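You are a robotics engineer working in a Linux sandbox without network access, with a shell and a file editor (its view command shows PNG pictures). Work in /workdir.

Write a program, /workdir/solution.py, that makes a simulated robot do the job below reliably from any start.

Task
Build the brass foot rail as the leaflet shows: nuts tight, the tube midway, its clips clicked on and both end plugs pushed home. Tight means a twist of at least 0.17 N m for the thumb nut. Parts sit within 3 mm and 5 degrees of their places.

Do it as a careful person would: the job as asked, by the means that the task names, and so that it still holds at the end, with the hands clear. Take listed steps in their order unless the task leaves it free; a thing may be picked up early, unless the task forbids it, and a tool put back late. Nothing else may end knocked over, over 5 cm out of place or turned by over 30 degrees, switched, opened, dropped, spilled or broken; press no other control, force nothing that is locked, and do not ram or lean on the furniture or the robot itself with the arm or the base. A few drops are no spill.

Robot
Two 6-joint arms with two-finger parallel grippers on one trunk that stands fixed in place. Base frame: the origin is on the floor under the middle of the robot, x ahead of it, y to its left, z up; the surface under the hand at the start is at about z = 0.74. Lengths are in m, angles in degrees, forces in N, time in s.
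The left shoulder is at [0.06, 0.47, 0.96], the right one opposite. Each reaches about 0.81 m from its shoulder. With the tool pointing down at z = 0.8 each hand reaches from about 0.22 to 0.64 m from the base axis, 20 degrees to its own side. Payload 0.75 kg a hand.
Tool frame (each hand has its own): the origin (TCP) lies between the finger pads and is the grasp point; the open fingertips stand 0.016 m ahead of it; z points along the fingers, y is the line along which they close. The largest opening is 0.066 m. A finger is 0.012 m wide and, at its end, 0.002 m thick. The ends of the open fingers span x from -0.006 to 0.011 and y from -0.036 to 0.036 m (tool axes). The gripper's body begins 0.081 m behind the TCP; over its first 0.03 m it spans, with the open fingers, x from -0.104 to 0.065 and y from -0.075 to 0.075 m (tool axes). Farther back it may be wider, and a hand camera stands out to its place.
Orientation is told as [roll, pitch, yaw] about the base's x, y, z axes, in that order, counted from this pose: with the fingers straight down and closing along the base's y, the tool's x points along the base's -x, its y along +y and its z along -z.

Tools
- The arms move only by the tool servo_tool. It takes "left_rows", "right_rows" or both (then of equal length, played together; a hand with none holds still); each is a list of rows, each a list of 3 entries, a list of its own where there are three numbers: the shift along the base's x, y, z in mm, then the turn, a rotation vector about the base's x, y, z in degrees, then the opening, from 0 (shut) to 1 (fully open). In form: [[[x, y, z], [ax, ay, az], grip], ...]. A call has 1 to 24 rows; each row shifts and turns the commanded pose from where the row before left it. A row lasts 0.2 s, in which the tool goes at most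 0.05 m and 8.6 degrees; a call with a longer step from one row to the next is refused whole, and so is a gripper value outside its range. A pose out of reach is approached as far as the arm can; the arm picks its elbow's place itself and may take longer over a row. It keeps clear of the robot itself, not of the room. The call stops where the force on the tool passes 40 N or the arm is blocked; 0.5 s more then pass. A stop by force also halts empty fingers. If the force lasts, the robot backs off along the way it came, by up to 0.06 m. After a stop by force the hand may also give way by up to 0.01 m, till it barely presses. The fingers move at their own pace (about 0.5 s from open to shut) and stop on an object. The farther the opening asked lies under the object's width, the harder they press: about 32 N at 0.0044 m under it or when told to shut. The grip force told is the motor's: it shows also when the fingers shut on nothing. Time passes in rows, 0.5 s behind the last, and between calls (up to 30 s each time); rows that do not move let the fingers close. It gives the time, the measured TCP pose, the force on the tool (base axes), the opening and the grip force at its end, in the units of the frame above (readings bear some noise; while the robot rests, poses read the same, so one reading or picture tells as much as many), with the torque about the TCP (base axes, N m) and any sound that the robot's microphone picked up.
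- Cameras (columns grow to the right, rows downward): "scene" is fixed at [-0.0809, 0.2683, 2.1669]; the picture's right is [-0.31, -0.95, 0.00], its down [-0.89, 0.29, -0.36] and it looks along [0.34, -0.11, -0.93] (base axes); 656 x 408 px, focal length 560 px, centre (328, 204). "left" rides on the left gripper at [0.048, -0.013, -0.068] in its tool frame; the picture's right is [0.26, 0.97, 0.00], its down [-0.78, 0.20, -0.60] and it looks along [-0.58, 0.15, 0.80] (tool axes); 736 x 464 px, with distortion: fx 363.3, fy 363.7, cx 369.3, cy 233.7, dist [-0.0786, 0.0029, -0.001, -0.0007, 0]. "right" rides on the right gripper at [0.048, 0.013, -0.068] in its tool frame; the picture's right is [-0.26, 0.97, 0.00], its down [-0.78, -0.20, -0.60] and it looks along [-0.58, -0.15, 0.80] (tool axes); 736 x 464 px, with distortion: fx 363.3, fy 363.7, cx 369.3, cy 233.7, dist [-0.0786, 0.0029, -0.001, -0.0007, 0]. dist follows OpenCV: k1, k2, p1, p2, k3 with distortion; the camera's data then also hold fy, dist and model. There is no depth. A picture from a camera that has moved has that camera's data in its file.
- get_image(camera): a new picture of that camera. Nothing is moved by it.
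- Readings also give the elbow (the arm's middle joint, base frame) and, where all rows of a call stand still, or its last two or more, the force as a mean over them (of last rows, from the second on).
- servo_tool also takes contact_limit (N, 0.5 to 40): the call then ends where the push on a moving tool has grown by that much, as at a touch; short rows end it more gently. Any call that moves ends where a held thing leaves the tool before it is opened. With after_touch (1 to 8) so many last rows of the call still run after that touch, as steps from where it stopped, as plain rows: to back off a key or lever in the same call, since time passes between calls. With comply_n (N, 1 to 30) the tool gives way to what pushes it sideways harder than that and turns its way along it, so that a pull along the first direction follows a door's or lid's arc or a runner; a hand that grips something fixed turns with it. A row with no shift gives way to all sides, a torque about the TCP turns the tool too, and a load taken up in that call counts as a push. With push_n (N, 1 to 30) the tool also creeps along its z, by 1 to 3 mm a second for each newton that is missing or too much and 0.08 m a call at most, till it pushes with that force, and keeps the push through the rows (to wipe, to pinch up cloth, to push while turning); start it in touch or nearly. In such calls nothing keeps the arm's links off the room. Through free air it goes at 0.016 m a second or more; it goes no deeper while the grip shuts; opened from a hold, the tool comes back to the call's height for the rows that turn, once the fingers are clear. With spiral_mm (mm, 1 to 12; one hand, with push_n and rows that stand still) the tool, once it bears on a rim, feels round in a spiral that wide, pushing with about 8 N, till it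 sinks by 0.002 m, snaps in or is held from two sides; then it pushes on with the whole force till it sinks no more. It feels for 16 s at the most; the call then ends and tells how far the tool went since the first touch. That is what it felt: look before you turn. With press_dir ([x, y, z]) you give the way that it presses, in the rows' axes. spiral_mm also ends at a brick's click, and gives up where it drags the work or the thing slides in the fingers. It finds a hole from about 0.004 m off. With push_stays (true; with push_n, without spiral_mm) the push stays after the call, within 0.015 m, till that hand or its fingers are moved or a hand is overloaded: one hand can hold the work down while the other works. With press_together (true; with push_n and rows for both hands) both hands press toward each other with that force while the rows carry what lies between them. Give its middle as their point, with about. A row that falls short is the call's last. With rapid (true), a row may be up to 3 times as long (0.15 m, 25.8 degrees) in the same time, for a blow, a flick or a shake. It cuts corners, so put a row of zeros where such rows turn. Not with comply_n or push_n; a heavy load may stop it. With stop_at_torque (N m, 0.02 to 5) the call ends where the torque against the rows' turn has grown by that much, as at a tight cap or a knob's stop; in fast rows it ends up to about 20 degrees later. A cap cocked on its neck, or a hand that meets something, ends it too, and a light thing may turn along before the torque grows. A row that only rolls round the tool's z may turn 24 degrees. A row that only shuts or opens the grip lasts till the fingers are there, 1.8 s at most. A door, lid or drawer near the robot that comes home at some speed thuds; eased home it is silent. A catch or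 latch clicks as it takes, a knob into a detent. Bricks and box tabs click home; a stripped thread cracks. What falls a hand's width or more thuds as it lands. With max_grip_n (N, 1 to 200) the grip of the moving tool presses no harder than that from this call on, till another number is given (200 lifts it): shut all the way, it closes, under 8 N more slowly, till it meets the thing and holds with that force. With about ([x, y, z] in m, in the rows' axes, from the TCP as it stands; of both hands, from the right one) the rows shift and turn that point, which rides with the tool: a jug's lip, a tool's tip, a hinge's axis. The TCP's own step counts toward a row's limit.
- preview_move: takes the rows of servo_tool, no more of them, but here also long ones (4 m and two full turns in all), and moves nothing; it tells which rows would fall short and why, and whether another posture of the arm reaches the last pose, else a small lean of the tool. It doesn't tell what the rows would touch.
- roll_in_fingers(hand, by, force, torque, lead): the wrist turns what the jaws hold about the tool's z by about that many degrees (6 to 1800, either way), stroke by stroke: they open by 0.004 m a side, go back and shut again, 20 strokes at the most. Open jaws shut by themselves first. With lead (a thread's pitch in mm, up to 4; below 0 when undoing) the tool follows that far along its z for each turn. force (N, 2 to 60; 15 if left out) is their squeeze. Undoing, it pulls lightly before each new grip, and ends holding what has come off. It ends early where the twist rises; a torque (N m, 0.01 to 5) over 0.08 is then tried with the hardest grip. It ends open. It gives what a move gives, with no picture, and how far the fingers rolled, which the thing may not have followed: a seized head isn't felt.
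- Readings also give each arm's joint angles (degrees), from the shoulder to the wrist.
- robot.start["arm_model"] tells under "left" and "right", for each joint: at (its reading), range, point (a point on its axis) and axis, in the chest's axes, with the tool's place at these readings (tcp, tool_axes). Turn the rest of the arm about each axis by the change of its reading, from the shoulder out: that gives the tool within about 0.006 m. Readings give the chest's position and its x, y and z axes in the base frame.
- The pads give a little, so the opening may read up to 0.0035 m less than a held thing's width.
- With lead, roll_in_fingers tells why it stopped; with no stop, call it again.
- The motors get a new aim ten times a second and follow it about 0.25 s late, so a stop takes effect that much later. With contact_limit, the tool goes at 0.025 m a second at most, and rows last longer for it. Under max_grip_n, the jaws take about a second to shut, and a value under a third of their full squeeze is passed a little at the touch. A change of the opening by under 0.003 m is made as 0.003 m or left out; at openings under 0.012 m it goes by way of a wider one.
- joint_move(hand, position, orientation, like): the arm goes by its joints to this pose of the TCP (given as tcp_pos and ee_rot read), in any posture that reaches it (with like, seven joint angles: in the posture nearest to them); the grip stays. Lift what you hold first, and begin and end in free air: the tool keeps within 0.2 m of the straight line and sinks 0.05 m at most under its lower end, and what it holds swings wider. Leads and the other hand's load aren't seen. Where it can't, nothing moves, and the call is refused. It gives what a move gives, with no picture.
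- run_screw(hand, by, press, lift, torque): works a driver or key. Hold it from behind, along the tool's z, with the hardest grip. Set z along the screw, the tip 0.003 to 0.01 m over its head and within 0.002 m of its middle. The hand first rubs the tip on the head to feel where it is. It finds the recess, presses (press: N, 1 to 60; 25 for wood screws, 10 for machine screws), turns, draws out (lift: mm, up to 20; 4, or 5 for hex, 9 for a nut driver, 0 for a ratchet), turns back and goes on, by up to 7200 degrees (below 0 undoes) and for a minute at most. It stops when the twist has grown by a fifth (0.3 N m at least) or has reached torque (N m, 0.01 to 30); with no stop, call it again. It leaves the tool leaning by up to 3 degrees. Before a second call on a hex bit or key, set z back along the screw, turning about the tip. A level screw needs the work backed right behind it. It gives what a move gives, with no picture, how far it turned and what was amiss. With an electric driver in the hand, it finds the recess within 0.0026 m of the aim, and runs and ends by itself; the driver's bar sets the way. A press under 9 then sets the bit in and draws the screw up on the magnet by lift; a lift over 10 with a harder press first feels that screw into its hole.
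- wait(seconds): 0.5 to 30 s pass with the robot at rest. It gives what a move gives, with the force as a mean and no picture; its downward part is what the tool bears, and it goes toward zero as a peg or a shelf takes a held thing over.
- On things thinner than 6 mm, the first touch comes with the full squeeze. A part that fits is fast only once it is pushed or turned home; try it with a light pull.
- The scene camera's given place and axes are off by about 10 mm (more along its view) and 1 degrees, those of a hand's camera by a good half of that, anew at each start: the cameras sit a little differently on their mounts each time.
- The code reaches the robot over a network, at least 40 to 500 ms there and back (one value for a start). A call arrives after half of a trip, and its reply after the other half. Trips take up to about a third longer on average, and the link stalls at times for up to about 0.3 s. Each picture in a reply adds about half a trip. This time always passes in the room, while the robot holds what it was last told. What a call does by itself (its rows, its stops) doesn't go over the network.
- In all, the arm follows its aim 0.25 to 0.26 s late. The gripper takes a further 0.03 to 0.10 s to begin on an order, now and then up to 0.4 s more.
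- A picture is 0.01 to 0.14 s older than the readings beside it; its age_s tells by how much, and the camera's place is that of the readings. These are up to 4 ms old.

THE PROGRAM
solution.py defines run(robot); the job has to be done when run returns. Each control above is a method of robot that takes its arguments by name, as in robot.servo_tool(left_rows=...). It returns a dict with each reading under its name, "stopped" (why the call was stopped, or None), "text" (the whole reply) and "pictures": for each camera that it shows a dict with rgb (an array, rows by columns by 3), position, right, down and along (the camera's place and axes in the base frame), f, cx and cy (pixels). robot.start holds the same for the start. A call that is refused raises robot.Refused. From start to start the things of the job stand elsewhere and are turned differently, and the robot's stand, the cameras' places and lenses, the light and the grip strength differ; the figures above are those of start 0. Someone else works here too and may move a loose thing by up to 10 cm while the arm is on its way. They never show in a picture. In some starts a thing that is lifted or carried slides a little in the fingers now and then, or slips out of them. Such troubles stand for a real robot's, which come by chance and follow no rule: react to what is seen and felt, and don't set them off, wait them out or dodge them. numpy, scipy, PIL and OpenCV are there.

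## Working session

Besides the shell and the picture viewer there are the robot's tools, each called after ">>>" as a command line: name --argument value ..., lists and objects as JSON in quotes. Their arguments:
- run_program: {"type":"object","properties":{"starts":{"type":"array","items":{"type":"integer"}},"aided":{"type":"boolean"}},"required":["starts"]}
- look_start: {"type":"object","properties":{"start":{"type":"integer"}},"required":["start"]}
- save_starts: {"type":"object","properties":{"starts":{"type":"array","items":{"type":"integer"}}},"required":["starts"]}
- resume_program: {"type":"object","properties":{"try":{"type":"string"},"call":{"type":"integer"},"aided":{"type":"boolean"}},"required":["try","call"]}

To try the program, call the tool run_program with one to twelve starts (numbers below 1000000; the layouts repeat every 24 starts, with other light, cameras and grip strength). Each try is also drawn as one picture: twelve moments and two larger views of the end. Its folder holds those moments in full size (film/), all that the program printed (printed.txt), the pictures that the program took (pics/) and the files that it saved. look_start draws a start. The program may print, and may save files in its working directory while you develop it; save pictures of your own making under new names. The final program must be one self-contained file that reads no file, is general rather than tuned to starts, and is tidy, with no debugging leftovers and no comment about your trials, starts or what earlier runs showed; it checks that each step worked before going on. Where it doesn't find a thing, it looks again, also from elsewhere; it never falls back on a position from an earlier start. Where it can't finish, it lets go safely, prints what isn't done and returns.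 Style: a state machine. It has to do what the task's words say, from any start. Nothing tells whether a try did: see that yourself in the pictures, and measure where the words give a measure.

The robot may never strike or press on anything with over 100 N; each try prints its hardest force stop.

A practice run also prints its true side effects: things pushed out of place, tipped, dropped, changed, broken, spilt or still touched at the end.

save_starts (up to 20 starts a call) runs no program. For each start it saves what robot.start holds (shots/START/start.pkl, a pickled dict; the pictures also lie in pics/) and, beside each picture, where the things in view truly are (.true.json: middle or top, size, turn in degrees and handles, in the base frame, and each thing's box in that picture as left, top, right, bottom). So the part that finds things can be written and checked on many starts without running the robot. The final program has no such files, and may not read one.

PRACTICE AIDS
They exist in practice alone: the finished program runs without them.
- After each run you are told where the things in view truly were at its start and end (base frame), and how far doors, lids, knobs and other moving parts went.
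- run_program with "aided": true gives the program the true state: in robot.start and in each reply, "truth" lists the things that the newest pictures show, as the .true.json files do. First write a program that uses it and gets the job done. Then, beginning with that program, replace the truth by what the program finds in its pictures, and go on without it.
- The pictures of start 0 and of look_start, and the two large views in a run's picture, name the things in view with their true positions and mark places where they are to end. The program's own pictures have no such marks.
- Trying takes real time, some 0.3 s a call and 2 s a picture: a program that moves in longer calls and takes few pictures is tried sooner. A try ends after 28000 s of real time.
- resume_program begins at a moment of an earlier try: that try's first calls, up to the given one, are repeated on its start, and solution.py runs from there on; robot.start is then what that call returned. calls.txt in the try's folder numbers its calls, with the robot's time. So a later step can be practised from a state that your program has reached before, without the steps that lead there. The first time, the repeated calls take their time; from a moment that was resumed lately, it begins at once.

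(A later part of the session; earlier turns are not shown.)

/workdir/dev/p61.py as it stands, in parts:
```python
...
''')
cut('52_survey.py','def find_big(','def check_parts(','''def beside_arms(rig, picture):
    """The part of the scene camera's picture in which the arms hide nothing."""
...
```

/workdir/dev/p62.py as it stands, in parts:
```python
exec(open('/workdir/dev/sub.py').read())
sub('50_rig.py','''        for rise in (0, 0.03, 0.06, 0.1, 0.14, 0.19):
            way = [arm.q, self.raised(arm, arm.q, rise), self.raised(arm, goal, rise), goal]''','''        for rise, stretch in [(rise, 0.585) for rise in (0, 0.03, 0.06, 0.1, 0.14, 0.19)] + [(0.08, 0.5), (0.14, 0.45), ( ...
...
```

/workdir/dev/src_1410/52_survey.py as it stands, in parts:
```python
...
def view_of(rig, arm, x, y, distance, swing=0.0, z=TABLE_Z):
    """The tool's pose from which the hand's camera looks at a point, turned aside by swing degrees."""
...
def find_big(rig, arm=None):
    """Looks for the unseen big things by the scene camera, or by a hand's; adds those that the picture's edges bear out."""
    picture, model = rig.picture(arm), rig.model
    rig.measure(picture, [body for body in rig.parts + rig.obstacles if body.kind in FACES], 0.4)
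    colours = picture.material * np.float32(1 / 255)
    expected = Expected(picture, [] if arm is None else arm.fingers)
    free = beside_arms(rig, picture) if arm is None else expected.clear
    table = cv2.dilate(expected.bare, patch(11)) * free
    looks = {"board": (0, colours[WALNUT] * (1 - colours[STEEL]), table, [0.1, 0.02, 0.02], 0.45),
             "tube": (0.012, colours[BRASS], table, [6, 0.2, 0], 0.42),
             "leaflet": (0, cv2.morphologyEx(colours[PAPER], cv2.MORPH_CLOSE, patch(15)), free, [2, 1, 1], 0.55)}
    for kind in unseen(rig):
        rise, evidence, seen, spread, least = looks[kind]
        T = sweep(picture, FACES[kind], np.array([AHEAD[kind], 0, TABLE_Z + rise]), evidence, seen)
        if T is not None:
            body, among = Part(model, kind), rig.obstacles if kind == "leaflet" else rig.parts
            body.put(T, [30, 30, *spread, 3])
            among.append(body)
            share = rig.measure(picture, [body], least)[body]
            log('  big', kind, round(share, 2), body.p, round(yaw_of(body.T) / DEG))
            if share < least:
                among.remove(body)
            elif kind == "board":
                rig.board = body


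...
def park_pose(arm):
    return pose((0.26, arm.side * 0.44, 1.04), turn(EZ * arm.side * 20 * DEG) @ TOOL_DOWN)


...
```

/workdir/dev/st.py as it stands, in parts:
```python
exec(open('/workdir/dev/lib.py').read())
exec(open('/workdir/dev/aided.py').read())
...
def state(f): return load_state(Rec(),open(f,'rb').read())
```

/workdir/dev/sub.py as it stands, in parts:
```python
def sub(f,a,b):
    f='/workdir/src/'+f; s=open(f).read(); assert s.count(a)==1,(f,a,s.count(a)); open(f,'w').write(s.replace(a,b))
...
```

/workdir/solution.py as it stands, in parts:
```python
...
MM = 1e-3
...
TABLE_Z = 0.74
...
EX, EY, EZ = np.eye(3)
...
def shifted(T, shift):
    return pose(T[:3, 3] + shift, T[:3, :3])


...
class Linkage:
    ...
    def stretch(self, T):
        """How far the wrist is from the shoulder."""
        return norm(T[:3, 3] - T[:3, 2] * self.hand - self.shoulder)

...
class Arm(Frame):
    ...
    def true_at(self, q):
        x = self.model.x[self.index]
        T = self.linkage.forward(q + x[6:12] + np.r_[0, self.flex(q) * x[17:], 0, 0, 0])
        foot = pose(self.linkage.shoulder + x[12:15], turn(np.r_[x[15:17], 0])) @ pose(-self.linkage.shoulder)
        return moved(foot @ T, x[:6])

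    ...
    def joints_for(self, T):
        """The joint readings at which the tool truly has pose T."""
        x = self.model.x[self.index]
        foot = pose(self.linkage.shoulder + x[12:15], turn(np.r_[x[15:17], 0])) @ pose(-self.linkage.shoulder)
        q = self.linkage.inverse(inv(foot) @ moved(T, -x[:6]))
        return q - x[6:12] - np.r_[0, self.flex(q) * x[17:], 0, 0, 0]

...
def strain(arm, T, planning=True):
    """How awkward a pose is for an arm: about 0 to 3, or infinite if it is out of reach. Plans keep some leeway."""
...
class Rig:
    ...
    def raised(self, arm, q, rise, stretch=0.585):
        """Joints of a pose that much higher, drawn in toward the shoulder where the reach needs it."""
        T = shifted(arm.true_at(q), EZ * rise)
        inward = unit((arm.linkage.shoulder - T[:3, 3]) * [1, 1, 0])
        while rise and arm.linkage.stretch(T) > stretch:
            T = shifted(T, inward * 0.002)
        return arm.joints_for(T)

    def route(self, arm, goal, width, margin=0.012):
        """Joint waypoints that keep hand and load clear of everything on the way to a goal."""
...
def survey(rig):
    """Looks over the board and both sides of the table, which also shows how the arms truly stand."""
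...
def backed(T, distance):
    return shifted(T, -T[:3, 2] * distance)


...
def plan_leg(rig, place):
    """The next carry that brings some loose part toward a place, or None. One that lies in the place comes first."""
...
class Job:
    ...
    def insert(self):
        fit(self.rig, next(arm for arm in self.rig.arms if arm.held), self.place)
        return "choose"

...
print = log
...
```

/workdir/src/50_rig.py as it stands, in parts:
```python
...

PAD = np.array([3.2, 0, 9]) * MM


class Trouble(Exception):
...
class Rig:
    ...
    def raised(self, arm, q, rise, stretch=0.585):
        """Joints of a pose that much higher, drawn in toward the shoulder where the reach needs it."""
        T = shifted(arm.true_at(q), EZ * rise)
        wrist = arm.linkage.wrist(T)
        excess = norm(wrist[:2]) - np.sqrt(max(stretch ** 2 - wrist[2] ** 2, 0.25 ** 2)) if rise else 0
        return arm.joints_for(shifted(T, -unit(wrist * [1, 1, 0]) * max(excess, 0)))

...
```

View /workdir/v/a.png

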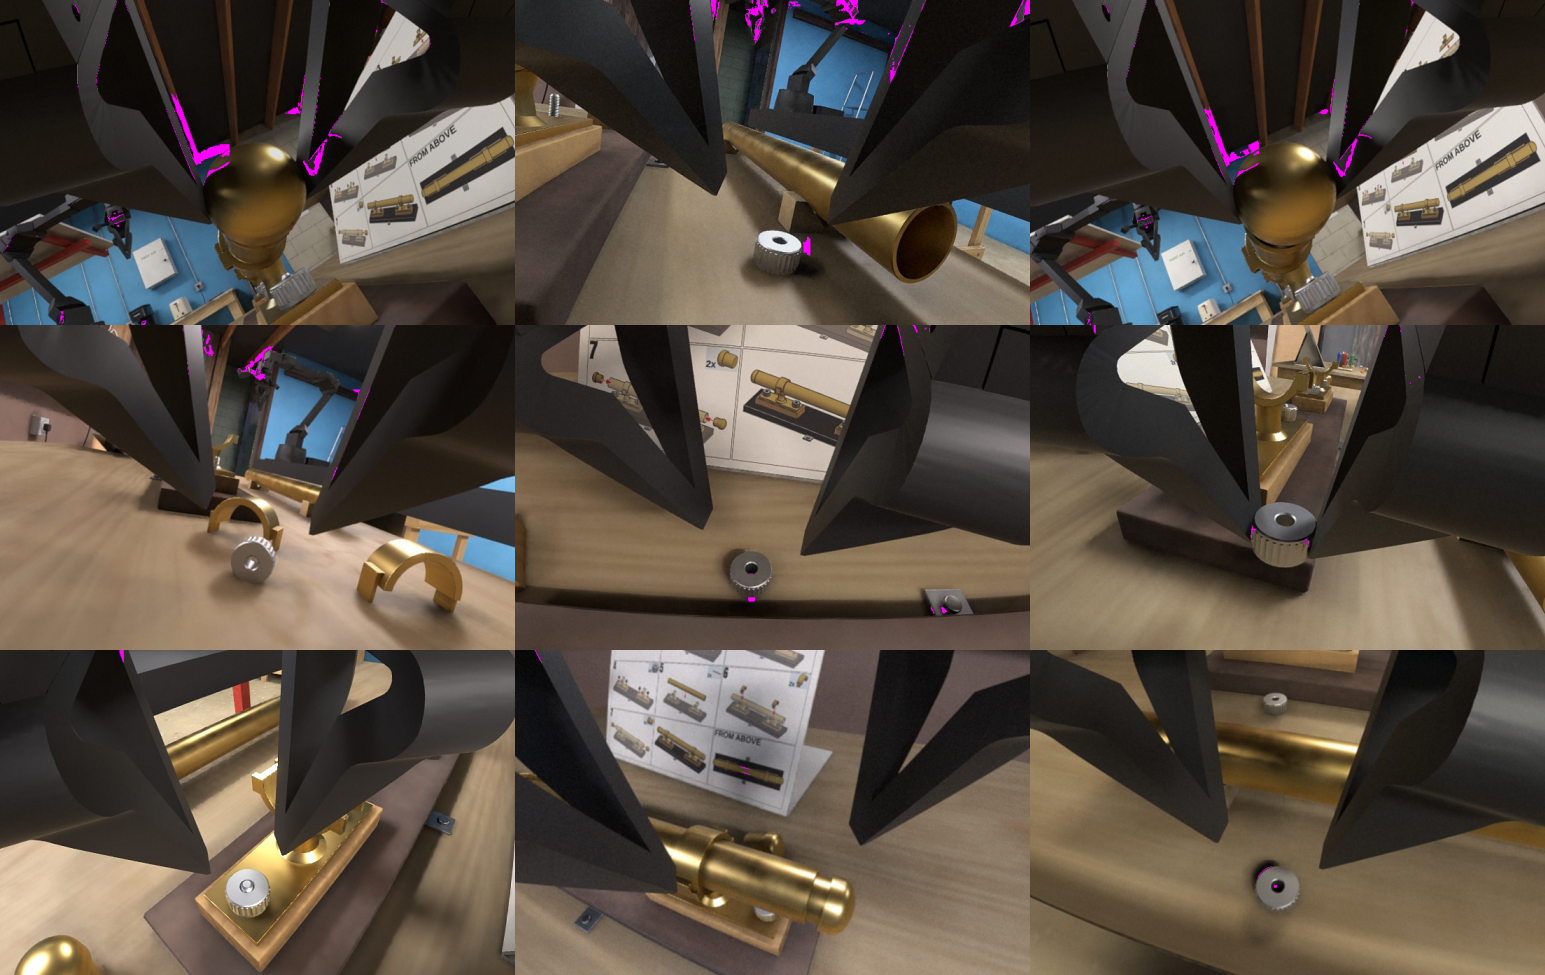

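```bash
cd /workdir && python3 - <<'E'
import sys; sys.path.insert(0,'/workdir/dev')
from sub import *
sub('52_survey.py','table, [6, 0.2, 0], 0.42)','table, [6, 0.2, 0], 0.47)')
E
cat > dev/t68.py <<'E'
exec(open('/workdir/dev/st.py').read())
job,_=state('runs/042_start1041/state_82.pkl'); rig=job.rig
for arm in rig.arms:
    for T in (park_pose(arm), view_of(rig,arm,.6,arm.side*.1,.2), view_of(rig,arm,.7,arm.side*.3,.3), view_of(rig,arm,.3,arm.side*.3,.3)):
        q=arm.joints_for(T)
        for rise,st in ((0,.585),(.06,.585),(.19,.585),(.08,.5),(.14,.45),(.2,.42)):
            r=rig.raised(arm,q,rise,st); U_=arm.true_at(r); print(arm.name,rise,st,U_[:3,3]-T[:3,3],round(arm.linkage.stretch(U_),3),round(strain(arm,U_,False),1))
        print()
    break
for place in job.places[:3]:
    leg=plan_leg(rig,place); print(place.kind,leg.cost,len(rig.route(leg.arm,leg.arm.joints_for(backed(leg.grasp,.055)),.06)))
E
OMP_NUM_THREADS=1 python3 dev/t68.py && python3 dev/build.py && python3 -c "import ast;ast.parse(open('/workdir/solution.py').read())" && cp -r src dev/src_1430
```

```text
left 0 0.585 [-0.  0. -0.] 0.345 0.0
left 0.06 0.585 [-0.    0.    0.06] 0.395 0.0
left 0.19 0.585 [-0.    0.    0.19] 0.511 inf
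left 0.08 0.5 [-0.    0.    0.08] 0.413 0.0
left 0.14 0.45 [-0.    0.    0.14] 0.466 0.2
left 0.2 0.42 [-0.   0.   0.2] 0.521 inf

left 0 0.585 [-0.  0. -0.] 0.58 0.4
left 0.06 0.585 [-0.01  0.    0.06] 0.585 0.7
left 0.19 0.585 [-0.05  0.03  0.19] 0.585 0.6
left 0.08 0.5 [-0.08  0.06  0.08] 0.5 0.0
left 0.14 0.45 [-0.15  0.11  0.14] 0.45 0.0
left 0.2 0.42 [-0.22  0.15  0.2 ] 0.42 0.0

left 0 0.585 [-0.  0. -0.] 0.556 0.0
left 0.06 0.585 [-0.    0.    0.06] 0.577 0.3
left 0.19 0.585 [-0.07  0.02  0.19] 0.585 0.7
left 0.08 0.5 [-0.09  0.03  0.08] 0.5 0.0
left 0.14 0.45 [-0.2   0.06  0.14] 0.45 0.0
left 0.2 0.42 [-0.27  0.08  0.2 ] 0.448 0.0

left 0 0.585 [-0.  0. -0.] 0.418 0.0
left 0.06 0.585 [-0.    0.    0.06] 0.448 0.0
left 0.19 0.585 [-0.    0.    0.19] 0.531 inf
left 0.08 0.5 [-0.    0.    0.08] 0.459 0.0
left 0.14 0.45 [-0.05  0.04  0.14] 0.45 0.2
left 0.2 0.42 [-0.1   0.08  0.2 ] 0.46 inf

block 5.894663101058889 3
block 0.4917686088253013 3
bracket 0.021491935764976627 3
```

```bash
cd /workdir && python3 - <<'E'
import sys; sys.path.insert(0,'/workdir/dev')
from sub import *
sub('50_rig.py','''        """Joints of a pose that much higher, drawn in toward the shoulder where the reach needs it."""
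        T = shifted(arm.true_at(q), EZ * rise)
''','''        """Joints of a pose up to that much higher, drawn in toward the shoulder where the reach needs it."""
        T = arm.true_at(q)
        T = shifted(T, EZ * np.clip(CEILING - T[2, 3], 0, rise))
''')
sub('50_rig.py','''PAD = np.array([3.2, 0, 9]) * MM
''','''PAD = np.array([3.2, 0, 9]) * MM
CEILING = TABLE_Z + 0.39
''')
E
OMP_NUM_THREADS=1 python3 dev/t68.py | grep -c inf; python3 dev/build.py && python3 -c "import ast;ast.parse(open('/workdir/solution.py').read())" && rm -r dev/src_1430 && cp -r src dev/src_1415
```

```text
1
```

>>> run_program --starts '[200,201,202,203,204,205,206,207,208,209,210,211]' --aided true

```text
start 200: the program ran to its end; ended at 1484 s after 755 calls; force stops 0; side effects: none; picture: runs/043_start200/film.png
truly, at the start (base frame, m): oak block middle [0.664, 0.495, 0.749], turned 100.0 degrees; rail bracket middle [0.305, -0.349, 0.766], turned -122.0 degrees; oak block middle [0.386, 0.404, 0.749], turned -102.0 degrees; rail bracket middle [0.533, -0.243, 0.766], turned 99.0 degrees; brass tube middle [0.33, 0.07, 0.771], turned 180.0 degrees; end plug middle [0.6, -0.111, 0.762], turned -67.0 degrees; end plug middle [0.547, -0.421, 0.762], turned 109.0 degrees; thumb nut middle [0.423, 0.297, 0.746], turned 110.0 degrees; thumb nut middle [0.386, 0.255, 0.746], turned -94.0 degrees; thumb nut middle [0.356, -0.182, 0.746], turned -105.0 degrees; thumb nut middle [0.31, -0.182, 0.746], turned 9.0 degrees; saddle clip middle [0.516, 0.345, 0.757], turned 60.0 degrees; saddle clip middle [0.47, 0.455, 0.757], turned -104.0 degrees
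truly, at the end (base frame, m): oak block middle [0.51, -0.066, 0.771], turned 90.0 degrees; rail bracket middle [0.509, 0.206, 0.807], turned -90.0 degrees; oak block middle [0.509, 0.205, 0.771], turned 90.0 degrees; rail bracket middle [0.509, -0.066, 0.807], turned -90.0 degrees; brass tube middle [0.509, 0.069, 0.832], turned 1.0 degrees; end plug middle [0.509, 0.286, 0.832], turned 0.0 degrees; end plug middle [0.509, -0.147, 0.832], turned 0.0 degrees; saddle clip middle [0.509, 0.206, 0.84], turned 90.0 degrees; saddle clip middle [0.509, -0.066, 0.84], turned 90.0 degrees

start 201: the program ran to its end; ended at 2043 s after 850 calls; force stops 0; side effects: none; picture: runs/043_start201/film.png
truly, at the start (base frame, m): oak block middle [0.392, 0.429, 0.749], turned 0.0 degrees; rail bracket middle [0.635, -0.364, 0.766], turned 103.0 degrees; oak block middle [0.372, 0.273, 0.749], turned -91.0 degrees; rail bracket middle [0.306, -0.294, 0.766], turned 120.0 degrees; brass tube middle [0.28, 0.02, 0.771], turned 180.0 degrees; end plug middle [0.499, -0.29, 0.762], turned -101.0 degrees; end plug middle [0.315, -0.42, 0.762], turned -88.0 degrees; thumb nut middle [0.229, 0.016, 0.746], turned -89.0 degrees; thumb nut middle [0.333, -0.052, 0.746], turned 180.0 degrees; thumb nut middle [0.386, -0.043, 0.746], turned -55.0 degrees; thumb nut middle [0.527, -0.344, 0.746], turned -105.0 degrees; saddle clip middle [0.449, 0.285, 0.757], turned -25.0 degrees; saddle clip middle [0.562, 0.336, 0.757], turned 148.0 degrees; leaflet middle [0.689, 0.015, 0.873], turned -94.0 degrees
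truly, at the end (base frame, m): oak block middle [0.46, -0.115, 0.771], turned 89.0 degrees; rail bracket middle [0.46, 0.155, 0.807], turned 90.0 degrees; oak block middle [0.459, 0.156, 0.771], turned -90.0 degrees; rail bracket middle [0.46, -0.116, 0.807], turned 90.0 degrees; brass tube middle [0.46, 0.02, 0.832], turned 4.0 degrees; end plug middle [0.46, -0.197, 0.832], turned -180.0 degrees; end plug middle [0.46, 0.236, 0.832], turned 0.0 degrees; thumb nut middle [0.46, -0.165, 0.792], turned -18.0 degrees; saddle clip middle [0.46, 0.155, 0.84], turned 90.0 degrees; saddle clip middle [0.46, -0.116, 0.84], turned -90.0 degrees

start 202: the program ran to its end; ended at 2306 s after 1442 calls; force stops 0; side effects: none; picture: runs/043_start202/film.png
truly, at the start (base frame, m): oak block middle [0.407, 0.362, 0.749], turned 87.0 degrees; rail bracket middle [0.644, -0.362, 0.766], turned 140.0 degrees; oak block middle [0.503, 0.306, 0.749], turned -96.0 degrees; rail bracket middle [0.392, -0.36, 0.766], turned -115.0 degrees; brass tube middle [0.43, -0.03, 0.771], turned -180.0 degrees; end plug middle [0.683, -0.202, 0.762], turned -1.0 degrees; end plug middle [0.63, -0.519, 0.762], turned 93.0 degrees; thumb nut middle [0.568, 0.215, 0.746], turned -159.0 degrees; thumb nut middle [0.496, -0.199, 0.746], turned -153.0 degrees; thumb nut middle [0.503, 0.2, 0.746], turned -26.0 degrees; thumb nut middle [0.51, -0.086, 0.746], turned -22.0 degrees; saddle clip middle [0.698, 0.307, 0.757], turned -171.0 degrees; saddle clip middle [0.699, 0.473, 0.757], turned 130.0 degrees
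truly, at the end (base frame, m): oak block middle [0.609, -0.166, 0.771], turned 90.0 degrees; rail bracket middle [0.609, -0.165, 0.807], turned 90.0 degrees; oak block middle [0.609, 0.106, 0.771], turned -90.0 degrees; rail bracket middle [0.61, 0.106, 0.807], turned -91.0 degrees; brass tube middle [0.61, -0.029, 0.832], turned 0.0 degrees; end plug middle [0.61, 0.188, 0.832], turned 0.0 degrees; end plug middle [0.609, -0.245, 0.832], turned 0.0 degrees; thumb nut middle [0.61, 0.155, 0.792], turned -155.0 degrees; saddle clip middle [0.609, -0.165, 0.84], turned 90.0 degrees; saddle clip middle [0.61, 0.106, 0.84], turned 89.0 degrees

start 203: the program ran to its end; ended at 1606 s after 718 calls; force stops 0; side effects: none; picture: runs/043_start203/film.png
truly, at the start (base frame, m): oak block middle [0.383, 0.501, 0.749], turned -93.0 degrees; rail bracket middle [0.341, -0.193, 0.766], turned -91.0 degrees; oak block middle [0.641, 0.528, 0.749], turned -153.0 degrees; rail bracket middle [0.444, -0.299, 0.766], turned -91.0 degrees; brass tube middle [0.33, 0.12, 0.771], turned 180.0 degrees; end plug middle [0.642, -0.101, 0.762], turned -43.0 degrees; end plug middle [0.538, -0.199, 0.762], turned 5.0 degrees; thumb nut middle [0.28, 0.248, 0.746], turned 128.0 degrees; thumb nut middle [0.438, 0.186, 0.746], turned 58.0 degrees; thumb nut middle [0.379, 0.116, 0.746], turned -93.0 degrees; thumb nut middle [0.604, 0.087, 0.746], turned -15.0 degrees; saddle clip middle [0.489, 0.37, 0.757], turned 110.0 degrees; saddle clip middle [0.412, 0.35, 0.757], turned 140.0 degrees
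truly, at the end (base frame, m): oak block middle [0.51, -0.014, 0.771], turned -90.0 degrees; rail bracket middle [0.509, 0.255, 0.807], turned -90.0 degrees; oak block middle [0.509, 0.256, 0.771], turned 90.0 degrees; rail bracket middle [0.51, -0.015, 0.807], turned 89.0 degrees; brass tube middle [0.51, 0.12, 0.832], turned -4.0 degrees; end plug middle [0.509, 0.336, 0.832], turned -180.0 degrees; thumb nut middle [0.51, 0.035, 0.792], turned -6.0 degrees; thumb nut middle [0.51, 0.305, 0.792], turned -94.0 degrees; saddle clip middle [0.509, 0.255, 0.84], turned 89.0 degrees; saddle clip middle [0.51, -0.015, 0.84], turned 89.0 degrees

start 204: the program ran to its end; ended at 1898 s after 931 calls; force stops 0; side effects: none; picture: runs/043_start204/film.png
truly, at the start (base frame, m): oak block middle [0.312, 0.19, 0.749], turned -89.0 degrees; rail bracket middle [0.306, -0.463, 0.766], turned 127.0 degrees; oak block middle [0.446, 0.227, 0.749], turned 144.0 degrees; rail bracket middle [0.441, -0.478, 0.766], turned 85.0 degrees; brass tube middle [0.33, -0.13, 0.771], turned -180.0 degrees; end plug middle [0.592, -0.325, 0.762], turned 11.0 degrees; end plug middle [0.614, -0.453, 0.762], turned -18.0 degrees; thumb nut middle [0.423, -0.301, 0.746], turned -135.0 degrees; thumb nut middle [0.274, 0.05, 0.746], turned 93.0 degrees; thumb nut middle [0.254, -0.005, 0.746], turned -102.0 degrees; thumb nut middle [0.265, -0.195, 0.746], turned -116.0 degrees; saddle clip middle [0.72, 0.235, 0.757], turned 158.0 degrees; saddle clip middle [0.566, 0.237, 0.757], turned -26.0 degrees; leaflet middle [0.743, -0.05, 0.873], turned -90.0 degrees
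truly, at the end (base frame, m): oak block middle [0.509, -0.264, 0.771], turned 90.0 degrees; rail bracket middle [0.509, 0.005, 0.807], turned -90.0 degrees; oak block middle [0.509, 0.006, 0.771], turned -90.0 degrees; rail bracket middle [0.509, -0.266, 0.807], turned 90.0 degrees; brass tube middle [0.509, -0.13, 0.832], turned -16.0 degrees; end plug middle [0.509, 0.086, 0.832], turned 0.0 degrees; end plug middle [0.51, -0.347, 0.832], turned 0.0 degrees; thumb nut middle [0.51, 0.055, 0.792], turned -151.0 degrees; thumb nut middle [0.51, -0.215, 0.792], turned -102.0 degrees; saddle clip middle [0.509, -0.266, 0.84], turned 90.0 degrees; saddle clip middle [0.509, 0.005, 0.84], turned 90.0 degrees

start 205: the program ran to its end; ended at 1815 s after 931 calls; force stops 0; side effects: none; picture: runs/043_start205/film.png
truly, at the start (base frame, m): oak block middle [0.394, 0.399, 0.749], turned -105.0 degrees; rail bracket middle [0.287, -0.16, 0.766], turned 75.0 degrees; oak block middle [0.607, 0.463, 0.749], turned -96.0 degrees; rail bracket middle [0.404, -0.24, 0.766], turned -111.0 degrees; brass tube middle [0.38, 0.07, 0.771], turned 180.0 degrees; end plug middle [0.67, -0.22, 0.762], turned -180.0 degrees; end plug middle [0.525, -0.303, 0.762], turned -93.0 degrees; thumb nut middle [0.314, 0.055, 0.746], turned 94.0 degrees; thumb nut middle [0.447, -0.054, 0.746], turned -41.0 degrees; thumb nut middle [0.642, -0.147, 0.746], turned -23.0 degrees; thumb nut middle [0.434, 0.153, 0.746], turned -124.0 degrees; saddle clip middle [0.313, 0.314, 0.757], turned 153.0 degrees; saddle clip middle [0.475, 0.553, 0.757], turned 4.0 degrees
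truly, at the end (base frame, m): oak block middle [0.56, 0.205, 0.771], turned 90.0 degrees; rail bracket middle [0.559, 0.206, 0.807], turned -90.0 degrees; oak block middle [0.559, -0.066, 0.771], turned 90.0 degrees; rail bracket middle [0.559, -0.066, 0.807], turned 90.0 degrees; brass tube middle [0.559, 0.07, 0.832], turned -1.0 degrees; end plug middle [0.559, 0.286, 0.832], turned 179.0 degrees; end plug middle [0.559, -0.147, 0.832], turned 0.0 degrees; thumb nut middle [0.56, 0.155, 0.792], turned -139.0 degrees; thumb nut middle [0.56, -0.015, 0.792], turned 18.0 degrees; thumb nut middle [0.56, 0.255, 0.792], turned 94.0 degrees; saddle clip middle [0.559, -0.066, 0.84], turned 90.0 degrees; saddle clip middle [0.559, 0.206, 0.84], turned -90.0 degrees

start 206: the program ran to its end; ended at 1501 s after 764 calls; force stops 0; side effects: none; picture: runs/043_start206/film.png
truly, at the start (base frame, m): oak block middle [0.361, 0.546, 0.749], turned -152.0 degrees; rail bracket middle [0.297, -0.23, 0.766], turned 44.0 degrees; oak block middle [0.402, 0.277, 0.749], turned 85.0 degrees; rail bracket middle [0.43, -0.278, 0.766], turned 103.0 degrees; brass tube middle [0.33, 0.07, 0.771], turned 180.0 degrees; end plug middle [0.511, -0.194, 0.762], turned -99.0 degrees; end plug middle [0.629, -0.319, 0.762], turned 75.0 degrees; thumb nut middle [0.331, 0.322, 0.746], turned -150.0 degrees; thumb nut middle [0.235, 0.242, 0.746], turned 85.0 degrees; thumb nut middle [0.601, 0.191, 0.746], turned -97.0 degrees; thumb nut middle [0.419, -0.019, 0.746], turned 29.0 degrees; saddle clip middle [0.625, 0.344, 0.757], turned 36.0 degrees; saddle clip middle [0.67, 0.55, 0.757], turned -145.0 degrees
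truly, at the end (base frame, m): oak block middle [0.509, -0.064, 0.771], turned -90.0 degrees; rail bracket middle [0.509, 0.205, 0.807], turned -90.0 degrees; oak block middle [0.51, 0.205, 0.771], turned 90.0 degrees; rail bracket middle [0.509, -0.066, 0.807], turned -90.0 degrees; brass tube middle [0.509, 0.07, 0.832], turned -2.0 degrees; end plug middle [0.509, 0.286, 0.832], turned 0.0 degrees; end plug middle [0.509, -0.147, 0.832], turned 0.0 degrees; thumb nut middle [0.51, -0.115, 0.792], turned 40.0 degrees; saddle clip middle [0.509, -0.066, 0.84], turned 90.0 degrees; saddle clip middle [0.509, 0.205, 0.84], turned 91.0 degrees

start 207: the program ran to its end; ended at 1965 s after 980 calls; force stops 0; side effects: none; picture: runs/043_start207/film.png
truly, at the start (base frame, m): oak block middle [0.359, 0.445, 0.749], turned 91.0 degrees; rail bracket middle [0.319, -0.337, 0.766], turned -68.0 degrees; oak block middle [0.456, 0.408, 0.749], turned -116.0 degrees; rail bracket middle [0.455, -0.36, 0.766], turned 48.0 degrees; brass tube middle [0.38, 0.07, 0.771], turned 180.0 degrees; end plug middle [0.619, -0.233, 0.762], turned -139.0 degrees; end plug middle [0.594, -0.304, 0.762], turned -146.0 degrees; thumb nut middle [0.723, 0.401, 0.746], turned 72.0 degrees; thumb nut middle [0.637, 0.355, 0.746], turned -14.0 degrees; thumb nut middle [0.484, -0.212, 0.746], turned -106.0 degrees; thumb nut middle [0.451, 0.03, 0.746], turned 47.0 degrees; saddle clip middle [0.453, 0.287, 0.757], turned -83.0 degrees; saddle clip middle [0.474, 0.549, 0.757], turned 132.0 degrees
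truly, at the end (base frame, m): oak block middle [0.559, 0.205, 0.771], turned 90.0 degrees; rail bracket middle [0.559, 0.206, 0.807], turned 90.0 degrees; oak block middle [0.559, -0.066, 0.771], turned 90.0 degrees; rail bracket middle [0.56, -0.065, 0.807], turned 90.0 degrees; brass tube middle [0.559, 0.071, 0.832], turned -3.0 degrees; end plug middle [0.559, 0.287, 0.832], turned -180.0 degrees; end plug middle [0.56, -0.146, 0.832], turned 0.0 degrees; thumb nut middle [0.56, 0.255, 0.792], turned -115.0 degrees; thumb nut middle [0.56, 0.155, 0.792], turned 92.0 degrees; saddle clip middle [0.559, 0.206, 0.84], turned -90.0 degrees; saddle clip middle [0.56, -0.065, 0.84], turned 90.0 degrees

start 208: the program ran to its end; ended at 1438 s after 766 calls; force stops 0; side effects: none; picture: runs/043_start208/film.png
truly, at the start (base frame, m): oak block middle [0.378, 0.384, 0.749], turned 17.0 degrees; rail bracket middle [0.308, -0.236, 0.766], turned -90.0 degrees; oak block middle [0.59, 0.459, 0.749], turned 37.0 degrees; rail bracket middle [0.456, -0.315, 0.766], turned -85.0 degrees; brass tube middle [0.33, 0.07, 0.771], turned -180.0 degrees; end plug middle [0.558, -0.217, 0.762], turned 161.0 degrees; end plug middle [0.654, -0.408, 0.762], turned 114.0 degrees; thumb nut middle [0.436, 0.229, 0.746], turned 64.0 degrees; thumb nut middle [0.586, 0.263, 0.746], turned 16.0 degrees; thumb nut middle [0.284, 0.066, 0.746], turned 173.0 degrees; thumb nut middle [0.414, -0.004, 0.746], turned 29.0 degrees; saddle clip middle [0.504, 0.336, 0.757], turned -12.0 degrees; saddle clip middle [0.466, 0.529, 0.757], turned -172.0 degrees
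truly, at the end (base frame, m): oak block middle [0.509, -0.064, 0.771], turned 90.0 degrees; rail bracket middle [0.509, 0.206, 0.807], turned -90.0 degrees; oak block middle [0.509, 0.206, 0.771], turned -90.0 degrees; rail bracket middle [0.509, -0.066, 0.807], turned -90.0 degrees; brass tube middle [0.509, 0.069, 0.832], turned 17.0 degrees; end plug middle [0.509, -0.147, 0.832], turned 180.0 degrees; end plug middle [0.509, 0.286, 0.832], turned 180.0 degrees; saddle clip middle [0.509, 0.206, 0.84], turned 90.0 degrees; saddle clip middle [0.509, -0.066, 0.84], turned 90.0 degrees

start 209: the program ran to its end; ended at 1313 s after 706 calls; force stops 4, the hardest at 57 N; side effects: none; picture: runs/043_start209/film.png
truly, at the start (base frame, m): oak block middle [0.333, 0.489, 0.749], turned 113.0 degrees; rail bracket middle [0.318, -0.22, 0.766], turned 22.0 degrees; oak block middle [0.56, 0.376, 0.749], turned -56.0 degrees; rail bracket middle [0.471, -0.229, 0.766], turned 68.0 degrees; brass tube middle [0.33, 0.07, 0.771], turned -180.0 degrees; end plug middle [0.727, -0.176, 0.762], turned 83.0 degrees; end plug middle [0.559, -0.353, 0.762], turned 51.0 degrees; thumb nut middle [0.404, 0.113, 0.746], turned 177.0 degrees; thumb nut middle [0.379, 0.24, 0.746], turned 12.0 degrees; thumb nut middle [0.593, 0.181, 0.746], turned -70.0 degrees; thumb nut middle [0.616, -0.231, 0.746], turned 91.0 degrees; saddle clip middle [0.413, 0.169, 0.757], turned 78.0 degrees; saddle clip middle [0.432, 0.456, 0.757], turned -84.0 degrees
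truly, at the end (base frame, m): oak block middle [0.511, -0.065, 0.771], turned 90.0 degrees; rail bracket middle [0.509, 0.206, 0.807], turned -90.0 degrees; oak block middle [0.509, 0.206, 0.771], turned -90.0 degrees; rail bracket middle [0.51, -0.064, 0.807], turned 90.0 degrees; brass tube middle [0.51, 0.07, 0.832], turned 1.0 degrees; end plug middle [0.509, 0.287, 0.832], turned -180.0 degrees; end plug middle [0.511, -0.146, 0.832], turned -180.0 degrees; saddle clip middle [0.509, 0.206, 0.84], turned 91.0 degrees; saddle clip middle [0.51, -0.064, 0.84], turned -90.0 degrees

start 210: the program ran to its end; ended at 1699 s after 835 calls; force stops 0; side effects: none; picture: runs/043_start210/film.png
truly, at the start (base frame, m): oak block middle [0.338, 0.222, 0.749], turned -136.0 degrees; rail bracket middle [0.305, -0.512, 0.766], turned -115.0 degrees; oak block middle [0.723, 0.229, 0.749], turned 111.0 degrees; rail bracket middle [0.663, -0.554, 0.766], turned -2.0 degrees; brass tube middle [0.33, -0.13, 0.771], turned 180.0 degrees; end plug middle [0.548, -0.435, 0.762], turned -104.0 degrees; end plug middle [0.399, -0.485, 0.762], turned 33.0 degrees; thumb nut middle [0.264, 0.029, 0.746], turned 173.0 degrees; thumb nut middle [0.602, -0.071, 0.746], turned -96.0 degrees; thumb nut middle [0.614, -0.206, 0.746], turned 112.0 degrees; thumb nut middle [0.438, -0.086, 0.746], turned 54.0 degrees; saddle clip middle [0.447, 0.111, 0.757], turned 167.0 degrees; saddle clip middle [0.416, 0.339, 0.757], turned -29.0 degrees
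truly, at the end (base frame, m): oak block middle [0.509, -0.266, 0.771], turned 90.0 degrees; rail bracket middle [0.51, -0.265, 0.807], turned -90.0 degrees; oak block middle [0.509, 0.006, 0.771], turned 90.0 degrees; rail bracket middle [0.509, 0.004, 0.807], turned 90.0 degrees; brass tube middle [0.51, -0.131, 0.832], turned -3.0 degrees; end plug middle [0.51, -0.347, 0.832], turned -180.0 degrees; end plug middle [0.509, 0.086, 0.832], turned -180.0 degrees; thumb nut middle [0.51, -0.045, 0.792], turned 33.0 degrees; thumb nut middle [0.51, 0.055, 0.792], turned -23.0 degrees; thumb nut middle [0.51, -0.215, 0.792], turned 137.0 degrees; saddle clip middle [0.509, 0.004, 0.84], turned 90.0 degrees; saddle clip middle [0.51, -0.265, 0.84], turned 90.0 degrees

start 211: the program ran to its end; ended at 951 s after 479 calls; force stops 0; side effects: none; picture: runs/043_start211/film.png
truly, at the start (base frame, m): oak block middle [0.39, 0.366, 0.749], turned -95.0 degrees; rail bracket middle [0.414, -0.427, 0.766], turned 90.0 degrees; oak block middle [0.623, 0.303, 0.749], turned -104.0 degrees; rail bracket middle [0.529, -0.367, 0.766], turned -7.0 degrees; brass tube middle [0.43, -0.03, 0.771], turned 180.0 degrees; end plug middle [0.755, -0.224, 0.762], turned 75.0 degrees; end plug middle [0.589, -0.441, 0.762], turned -164.0 degrees; thumb nut middle [0.534, 0.075, 0.746], turned -150.0 degrees; thumb nut middle [0.531, 0.136, 0.746], turned -153.0 degrees; thumb nut middle [0.378, 0.131, 0.746], turned 5.0 degrees; thumb nut middle [0.663, -0.279, 0.746], turned -46.0 degrees; saddle clip middle [0.534, 0.202, 0.757], turned -52.0 degrees; saddle clip middle [0.501, 0.399, 0.757], turned 41.0 degrees
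truly, at the end (base frame, m): oak block middle [0.611, -0.165, 0.771], turned -90.0 degrees; rail bracket middle [0.414, -0.427, 0.766], turned 90.0 degrees; oak block middle [0.471, 0.31, 0.749], turned 161.0 degrees; rail bracket middle [0.529, -0.367, 0.766], turned -7.0 degrees; brass tube middle [0.43, -0.03, 0.771], turned 180.0 degrees; end plug middle [0.49, -0.443, 0.762], turned 166.0 degrees; end plug middle [0.589, -0.441, 0.762], turned -164.0 degrees; thumb nut middle [0.534, 0.075, 0.746], turned -150.0 degrees; thumb nut middle [0.531, 0.136, 0.746], turned -153.0 degrees; thumb nut middle [0.378, 0.131, 0.746], turned 5.0 degrees; thumb nut middle [0.663, -0.279, 0.746], turned -46.0 degrees; saddle clip middle [0.534, 0.202, 0.757], turned -52.0 degrees; saddle clip middle [0.501, 0.399, 0.757], turned 41.0 degrees
```

```bash
cd /workdir; cat dev/ev.sh; for s in 200 201 202 203 204 205 206 207 208 209 210 211; do echo "--- $s"; grep -n "^[a-z_]*: \|STOP\|NO ROUTE\|Traceback\|REFUSED\|built\|HEARD.*thud" runs/043_start$s/log.txt | cut -c1-170 | head -30; done
```

```text
#!/bin/bash
# ev.sh RUN: troubles, stops, sounds per start
for d in runs/$1_start*; do echo "--- $d $(grep '^==' $d/log.txt | tail -1 | cut -c1-60)"; awk '/^==/{st=$2" "$3" c"$5" t"$7} /^[a-z_]+: |Traceback|Error|^not done|^the foot|REFUSED/{print "  ["st"] "$0} /STOP/&&!/torque grew/{print "  ["st"] "substr($0,1,110)} /HEARD/&&!/snap/{print "  ["st"] "$0}' $d/log.txt | cut -c1-170 | head -${2:-12}; done
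--- 200
95:fetch: the bracket is not where it was
207:  STOP stopped in row 4 (right hand): the torque grew by the amount asked; the commanded pose is now the measured one
212:  STOP stopped in row 10 (right hand): the torque grew by the amount asked; the commanded pose is now the measured one
271:  STOP stopped in row 6 (left hand): the torque grew by the amount asked; the commanded pose is now the measured one
276:  STOP stopped in row 8 (left hand): the torque grew by the amount asked; the commanded pose is now the measured one
321:  STOP stopped in row 5 (left hand): the torque grew by the amount asked; the commanded pose is now the measured one
326:  STOP stopped in row 4 (left hand): the torque grew by the amount asked; the commanded pose is now the measured one
383:  STOP stopped in row 4 (left hand): the torque grew by the amount asked; the commanded pose is now the measured one
388:  STOP stopped in row 13 (left hand): the torque grew by the amount asked; the commanded pose is now the measured one
446:  STOP stopped in row 7 (left hand): the held thing left the tool; the commanded pose is now the measured one
447:fetch: the clip slipped out of the fingers
588:the foot rail is built
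--- 201
57:  STOP stopped in row 7 (left hand): the held thing left the tool; the commanded pose is now the measured one
58:insert: the block slipped out of the fingers
70:clear: the block is not where it was
178:  STOP stopped in row 9 (right hand): the held thing left the tool; the commanded pose is now the measured one
179:insert: the nut slipped out of the fingers
235:  STOP stopped in row 7 (right hand): the torque grew by the amount asked; the commanded pose is now the measured one
241:  STOP stopped in row 5 (right hand): the torque grew by the amount asked; the commanded pose is now the measured one
286:  STOP stopped in row 8 (right hand): the torque grew by the amount asked; the commanded pose is now the measured one
292:  STOP stopped in row 10 (right hand): the torque grew by the amount asked; the commanded pose is now the measured one
338:  STOP stopped in row 5 (left hand): the torque grew by the amount asked; the commanded pose is now the measured one
343:  STOP stopped in row 9 (left hand): the torque grew by the amount asked; the commanded pose is now the measured one
366:fetch: the nut can't be made out in the fingers
440:tighten: the nut is upside down
449:  STOP stopped in row 5 (left hand): the held thing left the tool; the commanded pose is now the measured one
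450:fetch: the nut slipped out of the fingers
457:fetch: no nut can be picked up
512:  STOP stopped in row 6 (left hand): the torque grew by the amount asked; the commanded pose is now the measured one
519:  STOP stopped in row 9 (left hand): the torque grew by the amount asked; the commanded pose is now the measured one
679:the foot rail is built
--- 202
208:  STOP stopped in row 7 (right hand): the torque grew by the amount asked; the commanded pose is now the measured one
214:  STOP stopped in row 4 (right hand): the torque grew by the amount asked; the commanded pose is now the measured one
336:  STOP stopped in row 3 (right hand): the torque grew by the amount asked; the commanded pose is now the measured one
341:  STOP stopped in row 5 (right hand): the torque grew by the amount asked; the commanded pose is now the measured one
520:  STOP stopped in row 4 (left hand): the torque grew by the amount asked; the commanded pose is now the measured one
525:  STOP stopped in row 5 (left hand): the torque grew by the amount asked; the commanded pose is now the measured one
532:  STOP stopped in row 6 (left hand): the held thing left the tool; the commanded pose is now the measured one
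533:fetch: the nut slipped out of the fingers
596:  STOP stopped in row 7 (left hand): the torque grew by the amount asked; the commanded pose is now the measured one
601:  STOP stopped in row 5 (left hand): the torque grew by the amount asked; the commanded pose is now the measured one
762:the foot rail is built
--- 203
57:fetch: the block is not where it was
205:  STOP stopped in row 3 (right hand): the torque grew by the amount asked; the commanded pose is now the measured one
212:  STOP stopped in row 10 (right hand): the torque grew by the amount asked; the commanded pose is now the measured one
266:  STOP stopped in row 8 (left hand): the torque grew by the amount asked; the commanded pose is now the measured one
273:  STOP stopped in row 4 (left hand): the torque grew by the amount asked; the commanded pose is now the measured one
318:  STOP stopped in row 7 (left hand): the torque grew by the amount asked; the commanded pose is now the measured one
325:  STOP stopped in row 4 (left hand): the torque grew by the amount asked; the commanded pose is now the measured one
370:  STOP stopped in row 11 (left hand): the torque grew by the amount asked; the commanded pose is now the measured one
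377:  STOP stopped in row 18 (left hand): the torque grew by the amount asked; the commanded pose is now the measured one
519:the foot rail is built
--- 204
194:  STOP stopped in row 7 (right hand): the torque grew by the amount asked; the commanded pose is now the measured one
199:  STOP stopped in row 4 (right hand): the torque grew by the amount asked; the commanded pose is now the measured one
244:  STOP stopped in row 8 (right hand): the torque grew by the amount asked; the commanded pose is now the measured one
250:  STOP stopped in row 17 (right hand): the torque grew by the amount asked; the commanded pose is now the measured one
305:  STOP stopped in row 6 (right hand): the torque grew by the amount asked; the commanded pose is now the measured one
311:  STOP stopped in row 8 (right hand): the torque grew by the amount asked; the commanded pose is now the measured one
372:  STOP stopped in row 4 (left hand): the torque grew by the amount asked; the commanded pose is now the measured one
377:  STOP stopped in row 5 (left hand): the torque grew by the amount asked; the commanded pose is now the measured one
395:  STOP stopped in row 7 (left hand): the held thing left the tool; the commanded pose is now the measured one
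396:fetch: the clip slipped out of the fingers
489:fetch: no clip can be picked up
539:fetch: no clip can be picked up
713:the foot rail is built
--- 205
209:  STOP stopped in row 7 (right hand): the torque grew by the amount asked; the commanded pose is now the measured one
215:  STOP stopped in row 9 (right hand): the torque grew by the amount asked; the commanded pose is now the measured one
289:  STOP stopped in row 3 (left hand): the torque grew by the amount asked; the commanded pose is now the measured one
296:  STOP stopped in row 17 (left hand): the torque grew by the amount asked; the commanded pose is now the measured one
299:fetch: no nut can be picked up
314:fetch: the fingers missed the nut
397:  STOP stopped in row 6 (left hand): the torque grew by the amount asked; the commanded pose is now the measured one
403:  STOP stopped in row 5 (left hand): the torque grew by the amount asked; the commanded pose is now the measured one
448:  STOP stopped in row 11 (left hand): the torque grew by the amount asked; the commanded pose is now the measured one
455:  STOP stopped in row 6 (left hand): the torque grew by the amount asked; the commanded pose is now the measured one
629:the foot rail is built
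--- 206
186:  STOP stopped in row 6 (right hand): the torque grew by the amount asked; the commanded pose is now the measured one
191:  STOP stopped in row 12 (right hand): the torque grew by the amount asked; the commanded pose is now the measured one
261:  STOP stopped in row 4 (left hand): the torque grew by the amount asked; the commanded pose is now the measured one
267:  STOP stopped in row 11 (left hand): the torque grew by the amount asked; the commanded pose is now the measured one
312:  STOP stopped in row 5 (left hand): the torque grew by the amount asked; the commanded pose is now the measured one
317:  STOP stopped in row 7 (left hand): the torque grew by the amount asked; the commanded pose is now the measured one
323:fetch: the nut is not where it was
370:  STOP stopped in row 7 (left hand): the torque grew by the amount asked; the commanded pose is now the measured one
376:  STOP stopped in row 11 (left hand): the torque grew by the amount asked; the commanded pose is now the measured one
546:the foot rail is built
--- 207
51:  STOP stopped in row 6 (right hand): the held thing left the tool; the commanded pose is now the measured one
52:fetch: the block slipped out of the fingers
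109:fetch: the bracket is not where it was
225:  STOP stopped in row 6 (right hand): the torque grew by the amount asked; the commanded pose is now the measured one
232:  STOP stopped in row 8 (right hand): the torque grew by the amount asked; the commanded pose is now the measured one
320:  STOP stopped in row 7 (left hand): the torque grew by the amount asked; the commanded pose is now the measured one
329:  STOP stopped in row 2 (left hand): the torque grew by the amount asked; the commanded pose is now the measured one
375:  STOP stopped in row 8 (left hand): the torque grew by the amount asked; the commanded pose is now the measured one
382:  STOP stopped in row 7 (left hand): the torque grew by the amount asked; the commanded pose is now the measured one
427:  STOP stopped in row 7 (left hand): the torque grew by the amount asked; the commanded pose is now the measured one
436:  STOP stopped in row 14 (left hand): the torque grew by the amount asked; the commanded pose is now the measured one
535:insert: the hand does not get to where it is sent
586:  STOP stopped in row 7 (left hand): the held thing left the tool; the commanded pose is now the measured one
587:fetch: the plug slipped out of the fingers
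636:the foot rail is built
--- 208
176:  STOP stopped in row 5 (right hand): the torque grew by the amount asked; the commanded pose is now the measured one
183:  STOP stopped in row 4 (right hand): the torque grew by the amount asked; the commanded pose is now the measured one
239:  STOP stopped in row 7 (left hand): the torque grew by the amount asked; the commanded pose is now the measured one
248:  STOP stopped in row 6 (left hand): the torque grew by the amount asked; the commanded pose is now the measured one
255:fetch: the fingers missed the nut
304:  STOP stopped in row 4 (left hand): the torque grew by the amount asked; the commanded pose is now the measured one
311:  STOP stopped in row 11 (left hand): the torque grew by the amount asked; the commanded pose is now the measured one
356:  STOP stopped in row 7 (left hand): the torque grew by the amount asked; the commanded pose is now the measured one
365:  STOP stopped in row 14 (left hand): the torque grew by the amount asked; the commanded pose is now the measured one
520:the foot rail is built
--- 209
60:  STOP stopped in row 5 (left hand): the force on the tool passed its limit at 42 N (the readings are from after the stop); the commanded pose is now the measured one
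61:insert: the arm was stopped (stopped in row 5 (left hand): the force on the tool passed its limit at 42 N (the readings are from after the stop); the commanded pose is
63:  STOP stopped in row 4 (left hand): the force on the tool passed its limit at 48 N (the readings are from after the stop); the commanded pose is now the measured one
64:recover: the arm was stopped (stopped in row 4 (left hand): the force on the tool passed its limit at 48 N (the readings are from after the stop); the commanded pose i
66:  STOP stopped in row 4 (left hand): the force on the tool passed its limit at 57 N (the readings are from after the stop); the commanded pose is now the measured one
67:recover: the arm was stopped (stopped in row 4 (left hand): the force on the tool passed its limit at 57 N (the readings are from after the stop); the commanded pose i
69:  STOP stopped in row 4 (left hand): the force on the tool passed its limit at 40 N (the readings are from after the stop); the commanded pose is now the measured one
70:recover: the arm was stopped (stopped in row 4 (left hand): the force on the tool passed its limit at 40 N (the readings are from after the stop); the commanded pose i
201:  STOP stopped in row 8 (right hand): the torque grew by the amount asked; the commanded pose is now the measured one
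206:  STOP stopped in row 4 (right hand): the torque grew by the amount asked; the commanded pose is now the measured one
266:  STOP stopped in row 3 (left hand): the torque grew by the amount asked; the commanded pose is now the measured one
272:  STOP stopped in row 12 (left hand): the torque grew by the amount asked; the commanded pose is now the measured one
326:  STOP stopped in row 4 (left hand): the torque grew by the amount asked; the commanded pose is now the measured one
331:  STOP stopped in row 10 (left hand): the torque grew by the amount asked; the commanded pose is now the measured one
338:fetch: the hand has no room at the nut
385:  STOP stopped in row 8 (left hand): the torque grew by the amount asked; the commanded pose is now the measured one
390:  STOP stopped in row 8 (left hand): the torque grew by the amount asked; the commanded pose is now the measured one
556:the foot rail is built
--- 210
199:  STOP stopped in row 7 (right hand): the torque grew by the amount asked; the commanded pose is now the measured one
204:  STOP stopped in row 5 (right hand): the torque grew by the amount asked; the commanded pose is now the measured one
249:  STOP stopped in row 10 (right hand): the torque grew by the amount asked; the commanded pose is now the measured one
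254:  STOP stopped in row 18 (right hand): the held thing left the tool; the commanded pose is now the measured one
256:tighten: the fingers lost the nut
277:  STOP stopped in row 4 (right hand): the torque grew by the amount asked; the commanded pose is now the measured one
282:  STOP stopped in row 12 (right hand): the torque grew by the amount asked; the commanded pose is now the measured one
338:  STOP stopped in row 7 (right hand): the torque grew by the amount asked; the commanded pose is now the measured one
344:  STOP stopped in row 10 (right hand): the torque grew by the amount asked; the commanded pose is now the measured one
412:  STOP stopped in row 6 (left hand): the torque grew by the amount asked; the commanded pose is now the measured one
418:  STOP stopped in row 10 (left hand): the torque grew by the amount asked; the commanded pose is now the measured one
592:the foot rail is built
--- 211
73:fetch: no block can be picked up
145:fetch: the block gets no nearer to its place
212:fetch: the block gets no nearer to its place
279:fetch: the block gets no nearer to its place
346:fetch: the block gets no nearer to its place
409:  STOP stopped in row 7 (left hand): the held thing left the tool; the commanded pose is now the measured one
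410:fetch: the block slipped out of the fingers
417:fetch: no block can be picked up
427:fetch: no block can be picked up
438:fetch: no block can be picked up
```

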